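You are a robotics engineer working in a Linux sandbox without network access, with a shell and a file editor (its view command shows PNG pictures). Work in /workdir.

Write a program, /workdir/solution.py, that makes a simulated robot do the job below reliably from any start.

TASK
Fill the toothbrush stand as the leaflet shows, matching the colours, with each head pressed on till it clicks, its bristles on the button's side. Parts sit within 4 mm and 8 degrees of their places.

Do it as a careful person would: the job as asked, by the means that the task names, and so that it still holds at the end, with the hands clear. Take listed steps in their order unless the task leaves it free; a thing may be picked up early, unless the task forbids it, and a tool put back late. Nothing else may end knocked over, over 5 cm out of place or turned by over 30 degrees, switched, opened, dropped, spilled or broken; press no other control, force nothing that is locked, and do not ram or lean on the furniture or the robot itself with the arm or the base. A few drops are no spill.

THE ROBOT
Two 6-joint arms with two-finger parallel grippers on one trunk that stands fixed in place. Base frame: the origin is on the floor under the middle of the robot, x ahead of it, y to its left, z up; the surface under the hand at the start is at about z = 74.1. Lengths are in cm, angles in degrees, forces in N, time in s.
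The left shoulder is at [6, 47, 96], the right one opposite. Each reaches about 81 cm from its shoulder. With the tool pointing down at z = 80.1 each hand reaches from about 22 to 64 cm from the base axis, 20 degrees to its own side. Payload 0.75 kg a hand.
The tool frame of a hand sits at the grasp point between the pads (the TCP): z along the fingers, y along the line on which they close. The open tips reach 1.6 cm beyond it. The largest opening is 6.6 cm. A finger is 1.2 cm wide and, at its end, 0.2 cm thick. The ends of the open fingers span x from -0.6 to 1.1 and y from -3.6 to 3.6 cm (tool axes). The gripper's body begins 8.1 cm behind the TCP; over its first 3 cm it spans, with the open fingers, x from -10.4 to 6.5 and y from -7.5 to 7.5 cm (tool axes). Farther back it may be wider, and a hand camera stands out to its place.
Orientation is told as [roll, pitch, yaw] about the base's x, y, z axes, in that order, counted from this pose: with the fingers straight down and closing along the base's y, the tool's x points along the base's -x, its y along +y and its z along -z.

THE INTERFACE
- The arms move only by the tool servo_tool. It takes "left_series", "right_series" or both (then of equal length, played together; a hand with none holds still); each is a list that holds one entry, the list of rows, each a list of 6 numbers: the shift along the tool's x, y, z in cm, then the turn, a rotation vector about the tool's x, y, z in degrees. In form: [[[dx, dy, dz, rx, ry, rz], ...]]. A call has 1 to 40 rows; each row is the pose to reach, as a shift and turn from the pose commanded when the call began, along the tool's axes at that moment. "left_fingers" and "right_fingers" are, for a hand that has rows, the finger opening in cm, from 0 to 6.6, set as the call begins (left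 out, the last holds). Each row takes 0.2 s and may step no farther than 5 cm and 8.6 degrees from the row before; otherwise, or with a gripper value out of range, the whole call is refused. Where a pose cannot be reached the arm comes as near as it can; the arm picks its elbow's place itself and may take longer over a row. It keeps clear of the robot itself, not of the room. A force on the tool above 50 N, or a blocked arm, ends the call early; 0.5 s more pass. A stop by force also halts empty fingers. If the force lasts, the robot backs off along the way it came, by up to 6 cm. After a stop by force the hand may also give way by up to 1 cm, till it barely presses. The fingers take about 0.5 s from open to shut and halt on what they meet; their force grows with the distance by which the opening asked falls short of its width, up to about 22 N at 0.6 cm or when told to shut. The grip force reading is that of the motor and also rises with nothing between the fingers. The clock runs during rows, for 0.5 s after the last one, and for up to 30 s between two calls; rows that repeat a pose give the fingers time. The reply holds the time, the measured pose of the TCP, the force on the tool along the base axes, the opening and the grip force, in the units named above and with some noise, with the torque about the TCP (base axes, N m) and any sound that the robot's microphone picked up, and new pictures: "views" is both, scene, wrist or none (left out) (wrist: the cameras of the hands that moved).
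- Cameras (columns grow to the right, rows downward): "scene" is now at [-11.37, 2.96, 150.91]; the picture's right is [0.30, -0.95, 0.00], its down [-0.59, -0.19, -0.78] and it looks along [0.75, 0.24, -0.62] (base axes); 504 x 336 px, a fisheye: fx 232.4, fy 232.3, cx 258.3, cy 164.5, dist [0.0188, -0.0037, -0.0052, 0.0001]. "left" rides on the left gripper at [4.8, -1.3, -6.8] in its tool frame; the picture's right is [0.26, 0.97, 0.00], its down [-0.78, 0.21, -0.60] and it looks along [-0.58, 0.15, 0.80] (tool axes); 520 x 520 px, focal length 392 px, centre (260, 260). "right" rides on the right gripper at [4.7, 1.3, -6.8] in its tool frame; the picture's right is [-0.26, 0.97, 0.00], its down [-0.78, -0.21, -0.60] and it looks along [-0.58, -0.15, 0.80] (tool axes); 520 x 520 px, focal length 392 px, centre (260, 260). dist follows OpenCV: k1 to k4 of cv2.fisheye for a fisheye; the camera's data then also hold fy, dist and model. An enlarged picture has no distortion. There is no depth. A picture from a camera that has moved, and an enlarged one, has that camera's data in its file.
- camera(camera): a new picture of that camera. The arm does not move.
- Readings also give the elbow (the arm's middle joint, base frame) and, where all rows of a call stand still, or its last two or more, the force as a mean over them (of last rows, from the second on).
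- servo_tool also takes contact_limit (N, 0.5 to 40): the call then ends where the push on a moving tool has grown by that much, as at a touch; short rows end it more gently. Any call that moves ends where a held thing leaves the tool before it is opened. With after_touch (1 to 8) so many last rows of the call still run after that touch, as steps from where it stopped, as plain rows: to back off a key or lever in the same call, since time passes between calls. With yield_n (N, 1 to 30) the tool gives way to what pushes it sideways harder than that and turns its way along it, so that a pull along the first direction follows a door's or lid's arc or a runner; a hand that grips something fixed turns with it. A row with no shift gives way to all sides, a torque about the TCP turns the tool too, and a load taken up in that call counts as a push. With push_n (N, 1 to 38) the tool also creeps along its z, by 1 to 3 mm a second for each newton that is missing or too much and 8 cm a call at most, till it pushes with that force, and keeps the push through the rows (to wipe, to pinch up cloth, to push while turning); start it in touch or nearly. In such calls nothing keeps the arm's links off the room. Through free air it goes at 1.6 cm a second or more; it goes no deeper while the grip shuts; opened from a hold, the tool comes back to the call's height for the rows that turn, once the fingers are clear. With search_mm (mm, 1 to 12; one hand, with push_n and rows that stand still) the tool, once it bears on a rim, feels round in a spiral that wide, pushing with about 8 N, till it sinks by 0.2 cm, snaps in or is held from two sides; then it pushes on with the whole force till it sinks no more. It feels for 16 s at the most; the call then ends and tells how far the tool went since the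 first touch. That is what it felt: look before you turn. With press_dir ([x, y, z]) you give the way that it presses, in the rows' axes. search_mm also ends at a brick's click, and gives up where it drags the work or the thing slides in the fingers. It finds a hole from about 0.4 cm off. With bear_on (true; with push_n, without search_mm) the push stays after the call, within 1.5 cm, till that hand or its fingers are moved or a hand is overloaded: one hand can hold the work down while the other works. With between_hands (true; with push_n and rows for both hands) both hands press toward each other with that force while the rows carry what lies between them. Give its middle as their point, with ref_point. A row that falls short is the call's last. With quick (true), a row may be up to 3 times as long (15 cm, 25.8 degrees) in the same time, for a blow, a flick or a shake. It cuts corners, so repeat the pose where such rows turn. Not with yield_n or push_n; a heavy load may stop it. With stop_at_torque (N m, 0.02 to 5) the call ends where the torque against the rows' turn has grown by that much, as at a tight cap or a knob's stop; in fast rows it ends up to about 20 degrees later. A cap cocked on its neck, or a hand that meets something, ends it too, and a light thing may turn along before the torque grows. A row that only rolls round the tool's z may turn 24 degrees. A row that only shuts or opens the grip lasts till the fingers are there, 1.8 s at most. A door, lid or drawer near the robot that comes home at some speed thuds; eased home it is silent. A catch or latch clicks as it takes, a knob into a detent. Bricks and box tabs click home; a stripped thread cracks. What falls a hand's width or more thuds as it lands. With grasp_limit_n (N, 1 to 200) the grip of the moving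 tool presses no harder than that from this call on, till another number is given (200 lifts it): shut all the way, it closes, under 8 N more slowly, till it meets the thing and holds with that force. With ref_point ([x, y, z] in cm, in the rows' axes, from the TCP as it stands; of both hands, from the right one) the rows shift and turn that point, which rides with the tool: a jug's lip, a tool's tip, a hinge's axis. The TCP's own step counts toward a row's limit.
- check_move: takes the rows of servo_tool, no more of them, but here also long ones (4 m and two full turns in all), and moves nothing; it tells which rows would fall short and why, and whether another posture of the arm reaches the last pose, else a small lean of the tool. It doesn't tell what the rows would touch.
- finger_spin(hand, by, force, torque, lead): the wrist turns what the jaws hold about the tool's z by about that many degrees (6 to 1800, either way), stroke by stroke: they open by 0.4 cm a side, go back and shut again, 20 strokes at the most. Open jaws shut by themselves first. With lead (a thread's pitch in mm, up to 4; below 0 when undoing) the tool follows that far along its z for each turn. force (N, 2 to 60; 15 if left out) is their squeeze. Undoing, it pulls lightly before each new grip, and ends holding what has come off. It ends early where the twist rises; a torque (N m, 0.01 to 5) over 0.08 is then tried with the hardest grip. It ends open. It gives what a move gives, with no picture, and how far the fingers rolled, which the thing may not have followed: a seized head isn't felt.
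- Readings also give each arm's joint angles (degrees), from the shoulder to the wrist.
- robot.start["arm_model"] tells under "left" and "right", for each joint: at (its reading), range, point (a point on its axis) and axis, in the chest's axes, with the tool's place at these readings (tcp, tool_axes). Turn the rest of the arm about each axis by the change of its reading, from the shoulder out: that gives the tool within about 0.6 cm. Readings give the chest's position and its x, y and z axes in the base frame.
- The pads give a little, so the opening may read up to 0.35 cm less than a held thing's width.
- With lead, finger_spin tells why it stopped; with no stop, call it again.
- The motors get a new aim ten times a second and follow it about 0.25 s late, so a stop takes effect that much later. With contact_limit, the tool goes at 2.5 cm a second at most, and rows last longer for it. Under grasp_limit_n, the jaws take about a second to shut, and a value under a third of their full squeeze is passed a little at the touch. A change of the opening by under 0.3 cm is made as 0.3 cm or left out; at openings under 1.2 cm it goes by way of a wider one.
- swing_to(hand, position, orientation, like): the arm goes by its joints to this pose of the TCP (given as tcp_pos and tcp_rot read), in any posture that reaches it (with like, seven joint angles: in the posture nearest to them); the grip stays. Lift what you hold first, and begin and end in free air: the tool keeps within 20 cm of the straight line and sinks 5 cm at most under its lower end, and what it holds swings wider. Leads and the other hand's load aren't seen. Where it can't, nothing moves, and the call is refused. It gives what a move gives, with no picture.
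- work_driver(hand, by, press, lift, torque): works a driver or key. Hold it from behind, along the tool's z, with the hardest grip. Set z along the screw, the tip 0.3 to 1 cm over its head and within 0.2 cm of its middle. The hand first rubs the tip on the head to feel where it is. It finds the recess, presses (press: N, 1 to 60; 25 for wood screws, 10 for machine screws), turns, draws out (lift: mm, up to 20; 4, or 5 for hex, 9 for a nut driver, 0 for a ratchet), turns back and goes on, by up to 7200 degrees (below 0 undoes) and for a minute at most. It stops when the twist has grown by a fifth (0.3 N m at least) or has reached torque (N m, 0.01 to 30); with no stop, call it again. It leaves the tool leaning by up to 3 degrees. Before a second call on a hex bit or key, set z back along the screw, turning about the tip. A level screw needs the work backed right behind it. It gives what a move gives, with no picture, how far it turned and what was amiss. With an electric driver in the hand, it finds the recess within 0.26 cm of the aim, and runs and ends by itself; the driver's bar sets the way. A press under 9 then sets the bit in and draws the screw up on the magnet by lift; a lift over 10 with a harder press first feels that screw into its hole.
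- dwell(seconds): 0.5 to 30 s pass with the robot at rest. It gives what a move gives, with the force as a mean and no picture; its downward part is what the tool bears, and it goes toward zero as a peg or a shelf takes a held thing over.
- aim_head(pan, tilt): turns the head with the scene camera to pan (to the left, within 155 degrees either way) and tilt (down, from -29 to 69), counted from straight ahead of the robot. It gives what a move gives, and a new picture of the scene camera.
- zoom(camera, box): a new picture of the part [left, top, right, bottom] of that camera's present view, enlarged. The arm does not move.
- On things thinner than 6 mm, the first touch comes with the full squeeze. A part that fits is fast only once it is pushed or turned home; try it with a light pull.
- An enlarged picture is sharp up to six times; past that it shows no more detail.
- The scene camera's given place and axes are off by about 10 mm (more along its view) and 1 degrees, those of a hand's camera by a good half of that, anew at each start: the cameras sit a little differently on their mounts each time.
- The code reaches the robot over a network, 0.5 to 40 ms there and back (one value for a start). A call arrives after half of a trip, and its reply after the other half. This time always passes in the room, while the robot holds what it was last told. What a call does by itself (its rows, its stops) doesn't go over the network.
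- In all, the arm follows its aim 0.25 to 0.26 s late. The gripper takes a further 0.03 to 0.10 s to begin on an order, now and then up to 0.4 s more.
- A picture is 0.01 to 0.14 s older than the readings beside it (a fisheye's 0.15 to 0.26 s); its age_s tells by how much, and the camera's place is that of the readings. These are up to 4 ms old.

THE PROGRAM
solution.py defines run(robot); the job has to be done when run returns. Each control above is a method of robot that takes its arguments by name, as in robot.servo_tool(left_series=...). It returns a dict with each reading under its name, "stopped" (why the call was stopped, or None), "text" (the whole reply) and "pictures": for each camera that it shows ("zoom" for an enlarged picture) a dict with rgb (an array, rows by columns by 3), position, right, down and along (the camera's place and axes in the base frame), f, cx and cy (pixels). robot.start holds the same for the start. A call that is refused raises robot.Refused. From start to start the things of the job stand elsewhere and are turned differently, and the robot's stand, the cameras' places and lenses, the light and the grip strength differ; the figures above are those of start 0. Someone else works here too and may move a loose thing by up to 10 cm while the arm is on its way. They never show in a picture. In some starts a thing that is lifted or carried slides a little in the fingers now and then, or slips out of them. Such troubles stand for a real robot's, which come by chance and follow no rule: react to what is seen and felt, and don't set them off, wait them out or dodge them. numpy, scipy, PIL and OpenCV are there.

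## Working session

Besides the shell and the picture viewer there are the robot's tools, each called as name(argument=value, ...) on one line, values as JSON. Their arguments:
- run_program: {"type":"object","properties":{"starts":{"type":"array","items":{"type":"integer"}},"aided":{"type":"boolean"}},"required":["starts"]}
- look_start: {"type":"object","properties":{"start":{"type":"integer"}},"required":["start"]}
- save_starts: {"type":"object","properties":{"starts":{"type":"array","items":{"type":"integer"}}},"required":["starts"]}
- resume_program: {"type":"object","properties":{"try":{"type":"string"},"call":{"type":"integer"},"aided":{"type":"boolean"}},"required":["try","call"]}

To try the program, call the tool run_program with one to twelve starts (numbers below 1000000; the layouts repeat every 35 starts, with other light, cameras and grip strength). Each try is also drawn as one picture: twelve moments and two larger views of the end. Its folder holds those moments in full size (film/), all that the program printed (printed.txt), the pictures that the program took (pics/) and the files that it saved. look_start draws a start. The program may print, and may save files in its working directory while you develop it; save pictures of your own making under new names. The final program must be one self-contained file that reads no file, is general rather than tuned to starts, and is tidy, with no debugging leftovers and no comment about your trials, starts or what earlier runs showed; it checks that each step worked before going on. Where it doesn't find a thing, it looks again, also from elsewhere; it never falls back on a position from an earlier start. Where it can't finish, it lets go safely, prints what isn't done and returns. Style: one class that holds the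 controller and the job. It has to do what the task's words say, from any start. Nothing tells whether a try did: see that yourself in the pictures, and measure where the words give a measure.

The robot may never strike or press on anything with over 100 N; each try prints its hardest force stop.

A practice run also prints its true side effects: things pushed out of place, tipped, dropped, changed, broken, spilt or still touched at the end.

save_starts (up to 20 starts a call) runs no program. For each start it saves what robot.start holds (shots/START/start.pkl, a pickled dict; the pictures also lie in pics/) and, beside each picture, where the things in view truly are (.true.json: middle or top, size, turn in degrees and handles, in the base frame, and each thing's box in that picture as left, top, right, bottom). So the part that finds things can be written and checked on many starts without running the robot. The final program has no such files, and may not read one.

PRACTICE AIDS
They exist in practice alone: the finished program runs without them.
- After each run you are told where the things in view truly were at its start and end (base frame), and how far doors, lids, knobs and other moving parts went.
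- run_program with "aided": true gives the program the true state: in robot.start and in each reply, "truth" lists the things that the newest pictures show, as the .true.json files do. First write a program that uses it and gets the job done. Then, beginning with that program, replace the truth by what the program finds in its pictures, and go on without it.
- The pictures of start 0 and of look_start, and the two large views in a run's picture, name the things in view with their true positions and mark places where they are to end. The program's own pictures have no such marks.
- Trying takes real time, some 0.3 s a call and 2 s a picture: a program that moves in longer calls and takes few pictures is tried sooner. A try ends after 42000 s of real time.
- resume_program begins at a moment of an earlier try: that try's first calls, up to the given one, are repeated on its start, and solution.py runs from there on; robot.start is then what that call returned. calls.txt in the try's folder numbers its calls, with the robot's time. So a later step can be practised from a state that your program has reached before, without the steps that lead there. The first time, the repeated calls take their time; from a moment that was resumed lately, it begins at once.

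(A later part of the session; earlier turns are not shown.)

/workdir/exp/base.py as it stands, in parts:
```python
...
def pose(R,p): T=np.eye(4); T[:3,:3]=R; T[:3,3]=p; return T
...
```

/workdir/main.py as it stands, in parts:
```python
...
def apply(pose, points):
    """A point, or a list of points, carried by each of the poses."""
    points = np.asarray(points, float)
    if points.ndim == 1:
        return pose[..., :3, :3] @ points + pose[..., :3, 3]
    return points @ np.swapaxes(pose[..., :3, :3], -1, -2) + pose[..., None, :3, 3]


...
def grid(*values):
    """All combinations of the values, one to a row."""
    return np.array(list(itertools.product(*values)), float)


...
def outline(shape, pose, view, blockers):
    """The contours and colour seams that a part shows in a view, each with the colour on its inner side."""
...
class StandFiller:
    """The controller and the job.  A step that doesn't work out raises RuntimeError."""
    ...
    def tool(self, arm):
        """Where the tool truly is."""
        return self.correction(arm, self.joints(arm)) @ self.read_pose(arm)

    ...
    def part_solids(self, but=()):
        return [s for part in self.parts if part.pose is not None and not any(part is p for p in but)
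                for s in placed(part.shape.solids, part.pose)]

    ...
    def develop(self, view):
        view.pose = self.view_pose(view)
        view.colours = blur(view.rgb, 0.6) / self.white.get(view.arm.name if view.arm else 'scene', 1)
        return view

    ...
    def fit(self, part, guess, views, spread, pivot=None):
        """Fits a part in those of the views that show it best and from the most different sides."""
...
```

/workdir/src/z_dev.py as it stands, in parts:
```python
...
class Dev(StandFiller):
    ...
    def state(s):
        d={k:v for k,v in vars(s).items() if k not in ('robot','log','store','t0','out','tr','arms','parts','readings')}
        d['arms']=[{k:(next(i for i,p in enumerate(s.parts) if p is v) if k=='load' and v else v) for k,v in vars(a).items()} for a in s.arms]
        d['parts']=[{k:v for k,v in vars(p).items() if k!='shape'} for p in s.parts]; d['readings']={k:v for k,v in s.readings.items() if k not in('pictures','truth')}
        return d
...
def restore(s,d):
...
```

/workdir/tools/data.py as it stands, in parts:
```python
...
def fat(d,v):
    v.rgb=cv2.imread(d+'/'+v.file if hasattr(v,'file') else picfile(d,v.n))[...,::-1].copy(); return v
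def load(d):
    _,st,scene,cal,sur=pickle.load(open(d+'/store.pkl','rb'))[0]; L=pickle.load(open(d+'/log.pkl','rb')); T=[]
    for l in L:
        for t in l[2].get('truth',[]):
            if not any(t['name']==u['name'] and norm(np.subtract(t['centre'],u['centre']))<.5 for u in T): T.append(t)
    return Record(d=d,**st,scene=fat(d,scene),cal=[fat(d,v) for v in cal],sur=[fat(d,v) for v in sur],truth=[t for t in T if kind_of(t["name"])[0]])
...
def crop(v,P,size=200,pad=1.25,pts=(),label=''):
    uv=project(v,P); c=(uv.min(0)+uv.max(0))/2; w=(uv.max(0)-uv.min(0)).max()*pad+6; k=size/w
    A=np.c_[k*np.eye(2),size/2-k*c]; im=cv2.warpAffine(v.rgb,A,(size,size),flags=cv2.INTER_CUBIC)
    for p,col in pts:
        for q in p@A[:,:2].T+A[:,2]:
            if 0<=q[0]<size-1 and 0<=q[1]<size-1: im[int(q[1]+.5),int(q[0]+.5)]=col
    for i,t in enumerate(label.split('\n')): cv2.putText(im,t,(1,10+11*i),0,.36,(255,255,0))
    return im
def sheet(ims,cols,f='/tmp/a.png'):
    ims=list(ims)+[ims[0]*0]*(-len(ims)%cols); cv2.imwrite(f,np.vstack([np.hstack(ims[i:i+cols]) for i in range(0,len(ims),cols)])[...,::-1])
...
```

resume_program(try="015_start3", call=698, aided=true)

```text
start 3: the program ran to its end; ended at 1093 s after 32 calls; force stops 0; side effects: none; picture: runs/017_start3/film.png
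truly, at the start (base frame, cm): blue toothbrush handle middle [56.1, -31.0, 81.9], turned -79.0 degrees; blue marker ring middle [35.8, -4.3, 75.1], turned 36.0 degrees; brush head cover middle [29.0, -12.2, 78.5], turned 69.0 degrees; pink toothbrush handle middle [48.7, 7.7, 81.9], turned -79.0 degrees; pink marker ring middle [38.5, 8.9, 75.1], turned -3.0 degrees; brush head cover middle [35.4, -41.5, 78.5], turned 169.0 degrees; green toothbrush handle middle [55.1, -25.8, 81.9], turned -79.0 degrees; green marker ring middle [35.4, 0.6, 75.1], turned -136.0 degrees; brush head cover middle [30.7, 22.3, 79.3], turned 74.0 degrees; yellow toothbrush handle middle [47.7, 12.9, 81.9], turned -79.0 degrees; yellow marker ring middle [38.7, -24.3, 75.1], turned 160.0 degrees; brush head cover middle [54.8, -44.7, 79.3], turned -44.0 degrees; mint toothpaste tube middle [62.8, 21.9, 80.0], turned -112.0 degrees; dental floss dispenser middle [51.7, -38.6, 77.0], turned -166.0 degrees; sand timer middle [26.2, 11.1, 77.7], turned -174.0 degrees; tooth mug middle [47.7, -46.7, 78.3], turned 78.0 degrees
truly, at the end (base frame, cm): blue toothbrush handle middle [44.0, -1.1, 82.4], turned -79.0 degrees; blue marker ring middle [44.0, -1.1, 87.3], turned 31.0 degrees; brush head cover middle [29.0, -12.2, 78.5], turned 69.0 degrees; pink toothbrush handle middle [45.3, -7.1, 82.4], turned -82.0 degrees; pink marker ring middle [45.3, -7.1, 87.3], turned 46.0 degrees; brush head cover middle [35.4, -41.5, 78.5], turned 169.0 degrees; green toothbrush handle middle [46.4, -13.3, 82.4], turned -82.0 degrees; green marker ring middle [46.4, -13.3, 87.3], turned -143.0 degrees; brush head cover middle [30.7, 22.3, 79.3], turned 74.0 degrees; yellow toothbrush handle middle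 [47.6, -19.4, 82.4], turned -79.0 degrees; yellow marker ring middle [47.6, -19.4, 87.3], turned -145.0 degrees; brush head cover middle [54.7, -44.8, 79.3], turned -44.0 degrees; mint toothpaste tube middle [49.6, 0.1, 81.4], turned 101.0 degrees; dental floss dispenser middle [50.9, -6.1, 77.5], turned -115.0 degrees; sand timer middle [52.1, -12.1, 79.1], turned 153.0 degrees; tooth mug middle [53.2, -18.2, 78.8], turned 31.0 degrees
```

```bash
cd /workdir; cat runs/017_start3/dev.txt | cut -c1-200
```

```text
#3 1066s   measure head 3 d [-0.03  0.02  0.02  0.12 -0.08 -0.07] e0.55 c0.82 s1.2
#4 1068s [-0.01  0.08  0.2 ] [ 0.5 -1.2 -0.7] [1.5, 0.5, 9.1] [-0.09, 0.06, -0.01] 1.22 [ 0.05 -0.07  0.64  0.11 -0.54 -0.14]
#5 1069s servo_tool ['heard: snap']
#5 1069s [0.03 0.14 0.04] [ 0.7 -1.4 -0.7] [-0.8, 0.2, 9.5] [-0.12, 0.07, 0.0] 1.22 [ 0.05  0.12  0.73  0.06 -0.54 -0.05]
#6 1070s [0.18 0.22 0.03] [ 0.9 -1.9 -0.6] [0.1, 0.9, 15.3] [-0.17, 0.12, -0.02] 1.22 [ 0.04  0.43  0.88  0.22 -0.48 -0.04]
#7 1071s [0.31 0.32 0.04] [ 1.2 -2.3 -0.4] [0.8, -0.5, 16.9] [-0.23, 0.14, -0.02] 1.22 [ 0.08  0.71  1.1   0.19 -0.46  0.21]
#8 1072s [0.45 0.46 0.03] [ 1.4 -2.8 -0.3] [0.3, 1.6, 19.7] [-0.26, 0.1, -0.06] 1.22 [ 0.07  0.97  1.3   0.26 -0.35  0.28]
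#9 1073s [0.58 0.59 0.07] [ 1.7 -3.3 -0.2] [0.0, 0.1, 22.5] [-0.25, 0.08, -0.02] 1.22 [ 0.06  1.3   1.48  0.33 -0.27  0.35]
#10 1074s [0.73 0.69 0.02] [ 1.9 -3.8 -0.1] [0.8, 1.2, 25.8] [-0.26, 0.01, -0.01] 1.22 [ 0.04  1.56  1.58  0.51 -0.13  0.34]
#11 1076s [0.91 0.74 0.03] [ 2.1 -4.2 -0.1] [1.2, 1.5, 26.7] [-0.23, 0.04, 0.01] 1.22 [ 0.1   1.82  1.85  0.6  -0.22  0.38]
#14 1076s   measure head 3 d [-0.1  -0.09  0.   -1.8   5.86 -0.1 ] e0.56 c0.70 s1.1
#14 1076s [0.51 0.29 0.02] [ 1.2  0.5 -0.4] [1.2, 1.5, 26.7] [-0.23, 0.04, 0.01] 1.22 [ 0.1   1.82  1.85  0.6  -0.22  0.38]
#15 1077s [ 0.54  0.12 -0.  ] [ 1.   0.7 -0.6] [0.3, 0.1, 19.2] [-0.04, -0.24, 0.08] 1.22 [0.23 1.04 0.88 0.77 0.61 0.04]
#16 1078s [ 0.2  -0.06  0.02] [ 0.6  1.8 -0.5] [-3.1, -2.4, 10.1] [0.06, -0.23, 0.03] 1.22 [ 0.25  0.23  0.67  0.37 -0.18  0.24]
#17 1079s [ 0.18 -0.07  0.02] [ 0.6  1.9 -0.5] [1.9, 1.8, 10.7] [-0.06, -0.08, -0.02] 1.22 [ 0.27 -0.13  0.4   0.45  0.29  0.17]
#18 1080s [-0.09 -0.14  0.05] [ 0.5  2.6 -0.6] [-0.7, -1.6, 7.4] [0.02, -0.23, -0.04] 1.22 [ 0.25 -0.32  0.16  0.17  0.13  0.21]
#19 1081s [-0.27 -0.26  0.  ] [ 0.3  3.1 -0.7] [-2.2, -1.5, 3.8] [0.11, -0.2, -0.02] 1.22 [ 0.22 -0.57 -0.19  0.21  0.14  0.08]
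#20 1082s [-0.48 -0.38  0.01] [-0.   3.6 -0.8] [-2.8, -2.4, -0.3] [0.13, -0.17, 0.01] 1.22 [ 0.17 -0.76 -0.52  0.24  0.07 -0.06]
#21 1083s [-0.55 -0.46  0.12] [-0.2  3.9 -1. ] [-2.6, -2.4, -1.7] [0.09, -0.18, 0.02] 1.22 [ 0.17 -0.98 -0.66  0.25  0.05 -0.24]
#22 1084s [-0.59 -0.47  0.29] [-0.3  4.1 -0.9] [-0.8, -2.3, -2.9] [0.08, -0.15, 0.01] 1.22 [ 0.17 -1.2  -0.68  0.19  0.09 -0.19]
#23 1086s [-0.63 -0.53  0.44] [-0.4  4.3 -1. ] [-1.9, -2.6, -2.7] [0.15, -0.15, 0.0] 1.22 [ 0.2  -1.34 -0.89  0.16  0.22 -0.22]
#24 1087s [-0.61 -0.5   0.78] [-0.5  4.4 -1. ] [-1.7, -2.0, -2.5] [0.13, -0.11, 0.02] 1.22 [ 0.19 -1.58 -0.57  0.18 -0.01 -0.26]
#27 1087s   measure head 3 d [ 0.09  0.03  0.02  0.62 -4.5  -0.42] e0.59 c0.82 s1.1
#27 1087s [-0.37 -0.11  0.76] [-0.8  0.4 -0.7] [-1.7, -2.0, -2.5] [0.13, -0.11, 0.02] 1.22 [ 0.19 -1.58 -0.57  0.18 -0.01 -0.26]
#32 1093s   measure head 3 d [ 0.08  0.06 -0.72  0.95 -1.25 -1.47] e0.60 c0.98 s2.8
#32 1093s  SITS head False [-0.33  0.01  0.04  0.14 -0.9  -2.13]
#32 1093s cpu 1 real 61
```

```bash
cd /workdir && awk '/CARRY green ring/,/SITS/' runs/015_start3/dev.txt | cut -c1-130; awk '/CARRY blue ring/,/SITS/' runs/015_start0/dev.txt | cut -c1-130; cat > tools/rv.py <<'E'
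"""rv.py rundir n [n ...]: the views of the measurements at those calls with the fitted outline"""
import sys; sys.path.insert(0,'/workdir/tools')
from data import *
exec(open('/workdir/src/z_dev.py').read()+' pass')
START=pickle.load(open('/workdir/shots/0/start.pkl','rb'))
@functools.lru_cache(3)
def store(d): return pickle.load(open(d+'/store.pkl','rb'))
def rundir(d): return d if '/' in d else '/workdir/runs/%03d_start%s'%(int(d.split('_')[0]),d.split('_')[1])
def revive(d,e):
    s=restore(StandFiller(Record(start=START)),e.state); V=[]
    for v in e.views:
        v=fat(d,Record(**vars(v))); v.arm={a.name:a for a in s.arms}.get(v.arm); V.append(s.develop(v))
    return s,V
def pics(d,e,size=300,pad=1.5):
    s,V=revive(d,e); p=s.parts[e.part]; f=getattr(e,'fit',None); P=f.pose if f else p.pose; ims=[]
    for v in V:
        pts=[(outline(q.shape,P if q is p else q.pose,v,s.screens+s.part_solids([q])).pixels,(0,255,0) if q is p else (255,0,0)) for q in s.parts if q.pose is not None and norm(q.pose[:2,3]-P[:2,3])<2]
        if v.arm and norm(v.pose[:3,3]-P[:3,3])<22:
            im=cv2.resize(v.rgb,(size,size),interpolation=cv2.INTER_AREA); k=size/v.rgb.shape[0]
            for u,c in pts:
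                for q in (u+.5)*k: im[int(q[1]),int(q[0])]=c
            im=im[::-1,::-1].copy()
        else: im=crop(v,apply(P,grid((-2,2),(-2,2),(-1,p.shape.height+1))),size,pad,pts,'%d %s %s'%(e.n,p.name,'' if f else 'NONE')); im=im[::-1,::-1] if v.arm else im
        ims.append(im)
    return ims+[np.zeros((size,size,3),np.uint8)]*(-len(ims)%3)
if __name__=='__main__':
    ims=[]
    for a in sys.argv[1:]:
        if '_' in a: d=rundir(a)
        else: ims+=pics(d,[e for e in store(d) if e.n==int(a) and e.what=='measure'][0],260,1.15)
    sheet(ims,6)
E
export OMP_NUM_THREADS=1 OPENBLAS_NUM_THREADS=1; python3 tools/rv.py 15_0 99 223 $(awk '/CARRY blue ring/,/SITS/' runs/015_start0/dev.txt | grep measure | sed 's/#\([0-9]*\).*/\1/') 15_3 692
```

```text
#543 860s CARRY green ring right cost 0.5 grip h1.8 tilt 23 from [35.5   0.46 74.69] tilt 1.2 yaw 0
#548 872s   measure green ring 3 d [ 0.17  0.14 -0.18 -0.36 -2.29  1.37] e0.53 c0.84 s1.7
#549 874s     creep [ 0.07  0.03 -0.06 -0.15  0.01  0.09]
#552 874s   measure green ring 3 d [-0.13 -0.07  0.14  0.57  1.27 -0.07] e0.58 c0.95 s1.5
#553 876s     creep [ 0.01 -0.04 -0.08  0.09  0.09  0.19]
#554 877s   width 1.68
#558 880s   measure green ring 3 d [ 0.56 -0.28  0.   -0.21  0.68  0.01] e0.73 c0.99 s0.8
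#558 880s  put 2 [ 46.49 -13.45  86.85] tilt 0.1 yaw -3
#562 885s   measure green ring 3 d [-0.    0.03 -0.    0.02 -0.2  -0.15] e0.61 c0.88 s1.1
#563 888s     line_up [-0.07 -0.01  2.97] [-0.4  0.1  0.2] [-1.1, 0.9, 2.1]
#564 892s     line_up [0.05 0.07 3.27] [ 0.1  0.3 -0. ] [1.0, 0.0, 1.7]
#565 896s     line_up [ 0.   -0.07  3.28] [-0.3  0.2 -0. ] [0.7, -0.3, 1.8]
#566 900s     line_up [-0.04  0.02  3.15] [ 0.   0.5 -0. ] [-0.4, 0.6, 1.5]
#567 902s     lower [-0.06 -0.05  2.29] [-0.2  0.4  0.2] [1.5, 0.7, 1.5]
#568 903s     lower [ 0.1  -0.02  1.5 ] [-0.   0.3  0.2] [1.3, 0.4, 0.8]
#569 905s     lower [ 0.05 -0.03  0.57] [ 0.2  0.4 -0.3] [0.1, -0.1, 1.5]
#570 907s     lower [ 0.08  0.07 -0.03] [ 0.5  0.2 -0.2] [0.2, -0.5, 3.4]
#575 910s   measure green ring 3 d [ 0.04  0.01 -0.09 -0.4   0.    0.07] e0.59 c0.93 s0.8
#575 910s  SITS green ring True [ 0.12  0.08 -0.12  0.06  0.17 -0.16]
#556 879s CARRY blue ring left cost 4.9 grip h1.7 tilt 45 from [31.78 17.47 74.54] tilt 56.5 yaw 134
#560 889s   measure blue ring 3 d [ -0.1   -0.01  -0.12 -10.3  -10.09   0.3 ] e0.58 c0.97 s2.0
#561 891s     creep [-0.05  0.03 -0.02  0.25  0.01 -0.29]
#564 891s   measure blue ring 3 d [  0.14  -0.17   0.26 -14.17 -11.71  -0.54] e0.76 c0.99 s1.8
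#565 894s     creep [-0.03 -0.06  0.04  0.32 -0.02 -0.15]
#566 895s   width 1.61
#570 898s   measure blue ring 3 d [-0.06  0.07 -0.05  0.16 -0.46 -0.19] e0.85 c0.98 s0.6
#570 898s  put 0 [42.14 10.29 87.51] tilt 0.1 yaw 40
#574 906s   measure blue ring 3 d [ 0.02 -0.02  0.06  0.24 -0.26 -0.  ] e0.53 c0.49 s0.6
#575 909s     line_up [-0.02 -0.    3.16] [ 0.2  0.1 -0. ] [-0.4, -0.2, 1.4]
#576 911s     lower [-0.02 -0.01  2.36] [ 0.2  0.2 -0.1] [-0.2, -0.5, 1.1]
#577 912s     lower [-0.03 -0.09  1.52] [ 0.1  0.2 -0.2] [-0.5, -0.5, 1.4]
#578 914s     lower [-0.07  0.01  0.59] [ 0.2  0.3 -0.5] [0.5, -1.2, 0.9]
#579 916s     lower [ 0.11 -0.03  0.01] [-0.1  0.1 -0.2] [-1.8, 0.9, 5.8]
#584 920s   measure blue ring 3 d [-0.04  0.11 -0.01 -0.17 -0.31 -0.03] e0.85 c0.98 s0.6
#584 920s  SITS blue ring True [ 0.03  0.01  0.   -0.29 -0.23 -0.24]
```

View /tmp/a.png

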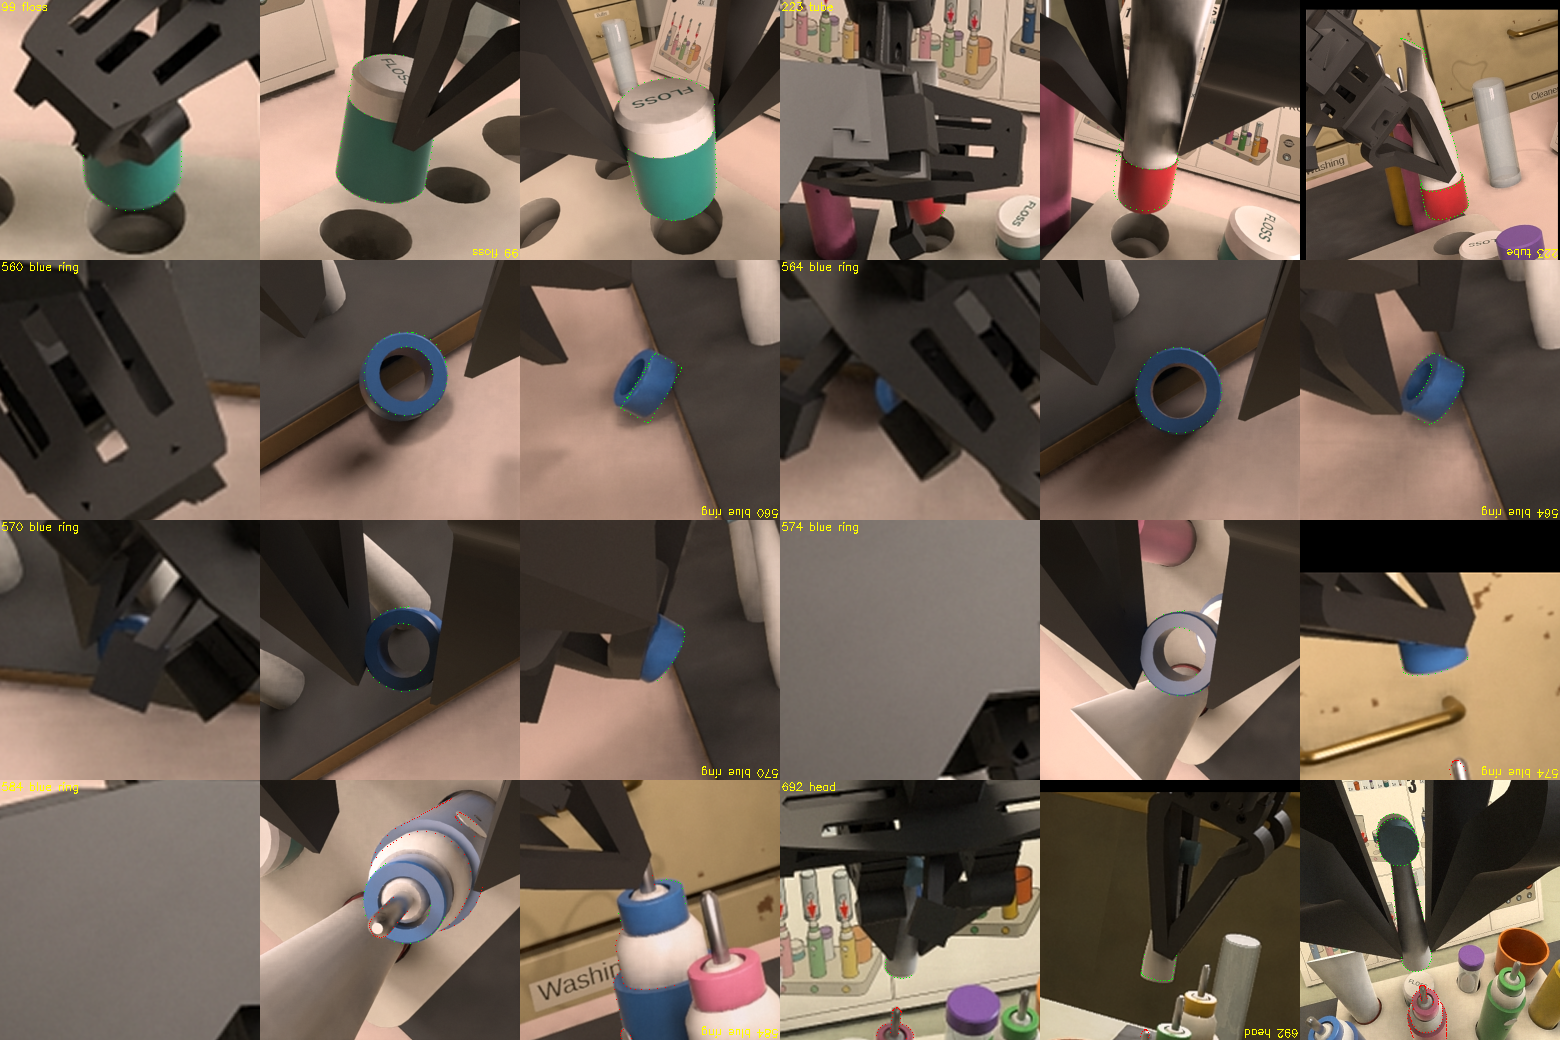

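```bash
cd /workdir && export OMP_NUM_THREADS=1 OPENBLAS_NUM_THREADS=1; cat > /tmp/t.py <<'E'
import sys; sys.path.insert(0,'/workdir/tools')
from rv import *
for d in ('15_0','15_3'):
    out={}
    for e in store(rundir(d)):
        if e.what=='measure' and e.fit:
            s=restore(StandFiller(Record(start=START)),e.state) if any(a['load'] is not None for a in e.state['arms']) else None
            if s:
                a=next(a for a in s.arms if a.load); H=inv(s.tool(a))@e.fit.pose; h=apply(inv(H),[0,0,.8])[2]
                out.setdefault(a.name,[]).append('%s %.2f/%.1f'%(a.load.kind[:2],apply(H,[0,0,h])[1],np.degrees(H[1,2])))
    for k,v in out.items(): print(d,k,' '.join(v))
E
python3 /tmp/t.py;  python3 tools/rv.py 15_3 548 552 558 562
```

```text
15_0 right fl 0.01/0.2 fl 0.03/0.4 mu 0.01/-0.2 mu -0.01/-0.3 ha -0.02/-0.4 ha -0.00/-0.3 ha -0.03/-0.0 ha -0.01/-0.0 ri -0.01/0.1 ri 0.01/0.6 ri -0.01/-0.0 ri -0.02/0.2 ri 0.00/0.1 ri -0.00/-0.2
15_0 left ti -0.01/-0.3 ti 0.04/-0.1 tu -0.11/-0.7 tu 0.06/-1.0 ha 0.02/0.1 ha 0.03/0.0 ha 0.01/0.3 ha -0.01/0.3 ri 0.01/0.2 ri 0.03/0.5 he 0.02/-0.6 he -0.02/-0.8
15_3 right fl -0.03/-0.4 fl 0.02/-0.2 ti -0.01/-0.2 ti -0.04/-0.2 mu -0.01/-0.9 mu -0.03/-0.9 tu -0.17/-0.7 tu -0.26/-1.1 ha -0.02/-0.8 ha -0.01/-1.2 ha 0.01/1.3 ha -0.00/1.2 ha -0.02/-0.7 ha -0.00/-0.7 ri -0.02/-0.1 ri 0.00/0.0 ri -0.01/0.2 ri 0.00/-0.0 he -0.02/-0.0 he 0.02/-0.0
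15_3 left tu -0.13/0.9 tu -0.14/-0.1 ha -0.02/0.2 ha -0.01/0.3 ha -0.01/0.0 ha -0.02/-0.1 ri 0.01/-0.2 ri -0.01/-0.5 ri -0.03/-0.2 ri -0.02/-1.4
```

View /tmp/a.png

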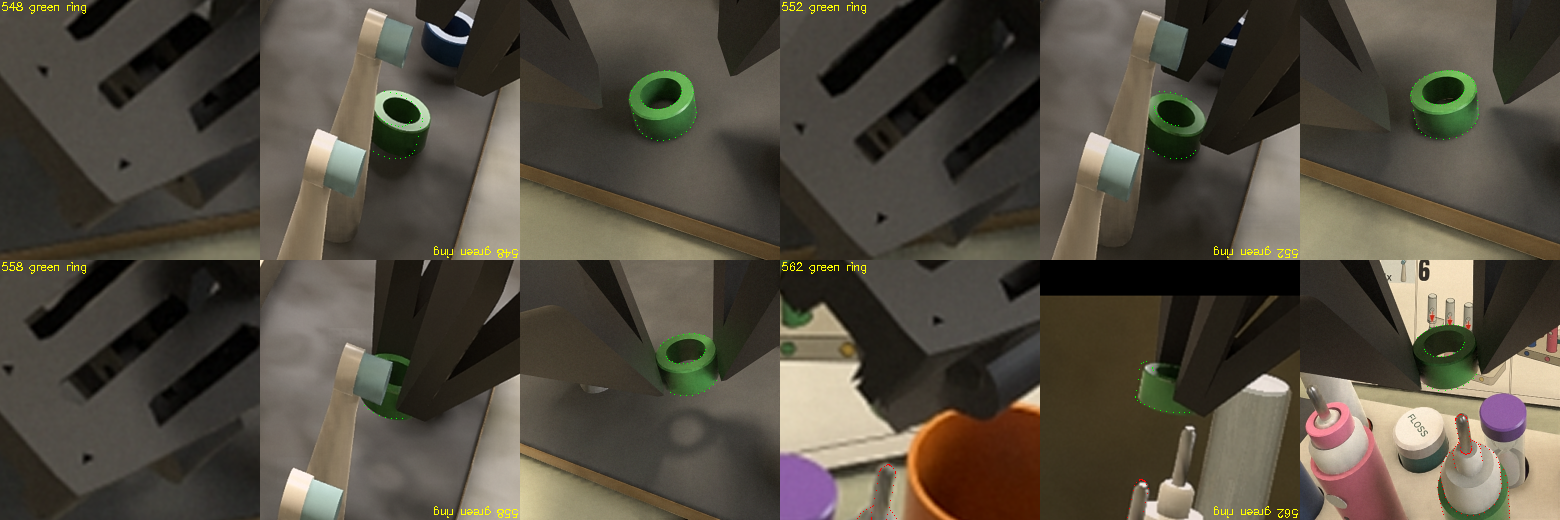

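```bash
cd /workdir && grep -h -A1 width runs/015_start*/dev.txt | grep -v '^--' | paste - - | cut -c1-140 | awk '{$1="";$2="";$6="";$7=""; print}'; export OMP_NUM_THREADS=1 OPENBLAS_NUM_THREADS=1;  python3 tools/rv.py 15_3 $(grep "measure tube" runs/015_start3/dev.txt | sed 's/#\([0-9]*\).*/\1/' | sed -n '2,4p;8,9p') 15_0 218
```

```text
  width 3.54 #94   floss 3 d [ 0.08 0.04 -0.08 0.14 -0.1 1.8 ] e0.67 c0.86 s1.5
  width 2.46 #136   timer 3 d [ 0.04 -0.17 -0.01 0.06 -0.38 -0.15] e0.63 c0.92 s1.5
  width 5.13 #177   mug 3 d [ 0.07 0.01 0.02 0.01 -0.55 2.9 ] e0.61 c0.91 s1.6
  width 2.71 #218   tube 3 d [-0.02 0.11 0.05 -0.78 -0.28 0.22] e0.38 c0.86 s1.2
  width 2.79 #264   blue handle 3 d [ 0.04 -0.04 0.03 0.08 0.12 -0.6 ] e0.61 c0.98 s1.8
  width 2.79 #307   green handle 3 d [ 0.07 -0.01 0.02 -0.14 -0.01 -0.04] e0.57 c0.95 s1.8
  width 2.79 #348   yellow handle 3 d [ 0.09 -0. -0.01 -0.27 -0.04 0.1 ] e0.63 c0.88 s1.5
  width 2.81 #391   pink handle 3 d [ 0.01 -0.01 -0.01 -0.19 0.02 -0.11] e0.69 c0.96 s1.4
  width 1.67 #436   green ring 3 d [ 0. -0.01 0.03 0.03 0.2 0.18] e0.74 c0.97 s1.2
  width 1.61 #481   yellow ring 3 d [-0.05 -0.01 0.02 0.01 0.07 -0.08] e0.71 c0.85 s1.1
  width 1.69 #525   pink ring 3 d [ 0. -0.03 0.01 -0.07 -0.26 0.12] e0.60 c0.98 s1.6
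  width 1.61 #570   blue ring 3 d [-0.06 0.07 -0.05 0.16 -0.46 -0.19] e0.85 c0.98 s0.6
  width 1.31 #611   head 3 d [-0.05 -0.05 0. -0.5 -0.5 3.25] e0.59 c0.81 s1.2
  width 3.50 #91   floss 3 d [ 0.1 -0.07 0.08 0.4 -0.3 1.57] e0.51 c0.97 s1.6
  width 2.45 #135   timer 3 d [ 0.01 0.15 -0.01 0.3 0.01 -0.78] e0.65 c0.78 s1.1
  width 5.11 #176   mug 3 d [ 0.17 0.04 0.01 0.54 -0.21 0.04] e0.57 c0.99 s1.9
  width 2.63 #217   tube 3 d [-0. 0.14 0.03 1.09 0.08 -1.32] e0.42 c0.94 s1.4
  width 2.64 #258   tube 3 d [ 0.01 -0.17 -0.04 0.48 -0.34 -4.74] e0.43 c0.96 s1.8
  width 2.80 #301   green handle 3 d [ 0.23 0.03 0.07 0.17 -0.97 -0.55] e0.60 c0.94 s1.3
  width 2.78 #344   blue handle 3 d [ 0.06 -0.07 -0.04 -1. 0. -0.25] e0.64 c0.98 s1.2
  width 2.76 #387   yellow handle 3 d [-0.03 -0.05 0. 0.02 0.04 -0.23] e0.71 c0.98 s1.3
  width 2.78 #428   yellow handle 3 d [ 0.03 0.01 -0.03 0.43 0.19 -0.29] e0.70 c0.99 s1.4
  width 2.78 #471   pink handle 3 d [ 0.04 -0.03 -0.01 0.06 0.13 -0.09] e0.58 c0.91 s1.2
  width 1.59 #515   pink ring 3 d [ 0.2 -0.2 0.02 -0.21 -0.31 -0.17] e0.67 c0.99 s1.9
  width 1.68 #558   green ring 3 d [ 0.56 -0.28 0. -0.21 0.68 0.01] e0.73 c0.99 s0.8
  width 1.66 #603   blue ring 3 d [0.16 0.02 0.03 0.19 0.11 0.23] e0.71 c0.89 s1.1
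  width 1.66 #646   yellow ring 3 d [ 0.07 -0.01 -0.05 -0.21 -0.09 -0. ] e0.63 c0.88 s0.9
  width 1.26 #688   head 3 d [ 0.03 0.02 -0.04 -0.09 -1.18 -1.04] e0.52 c0.77 s1.2
```

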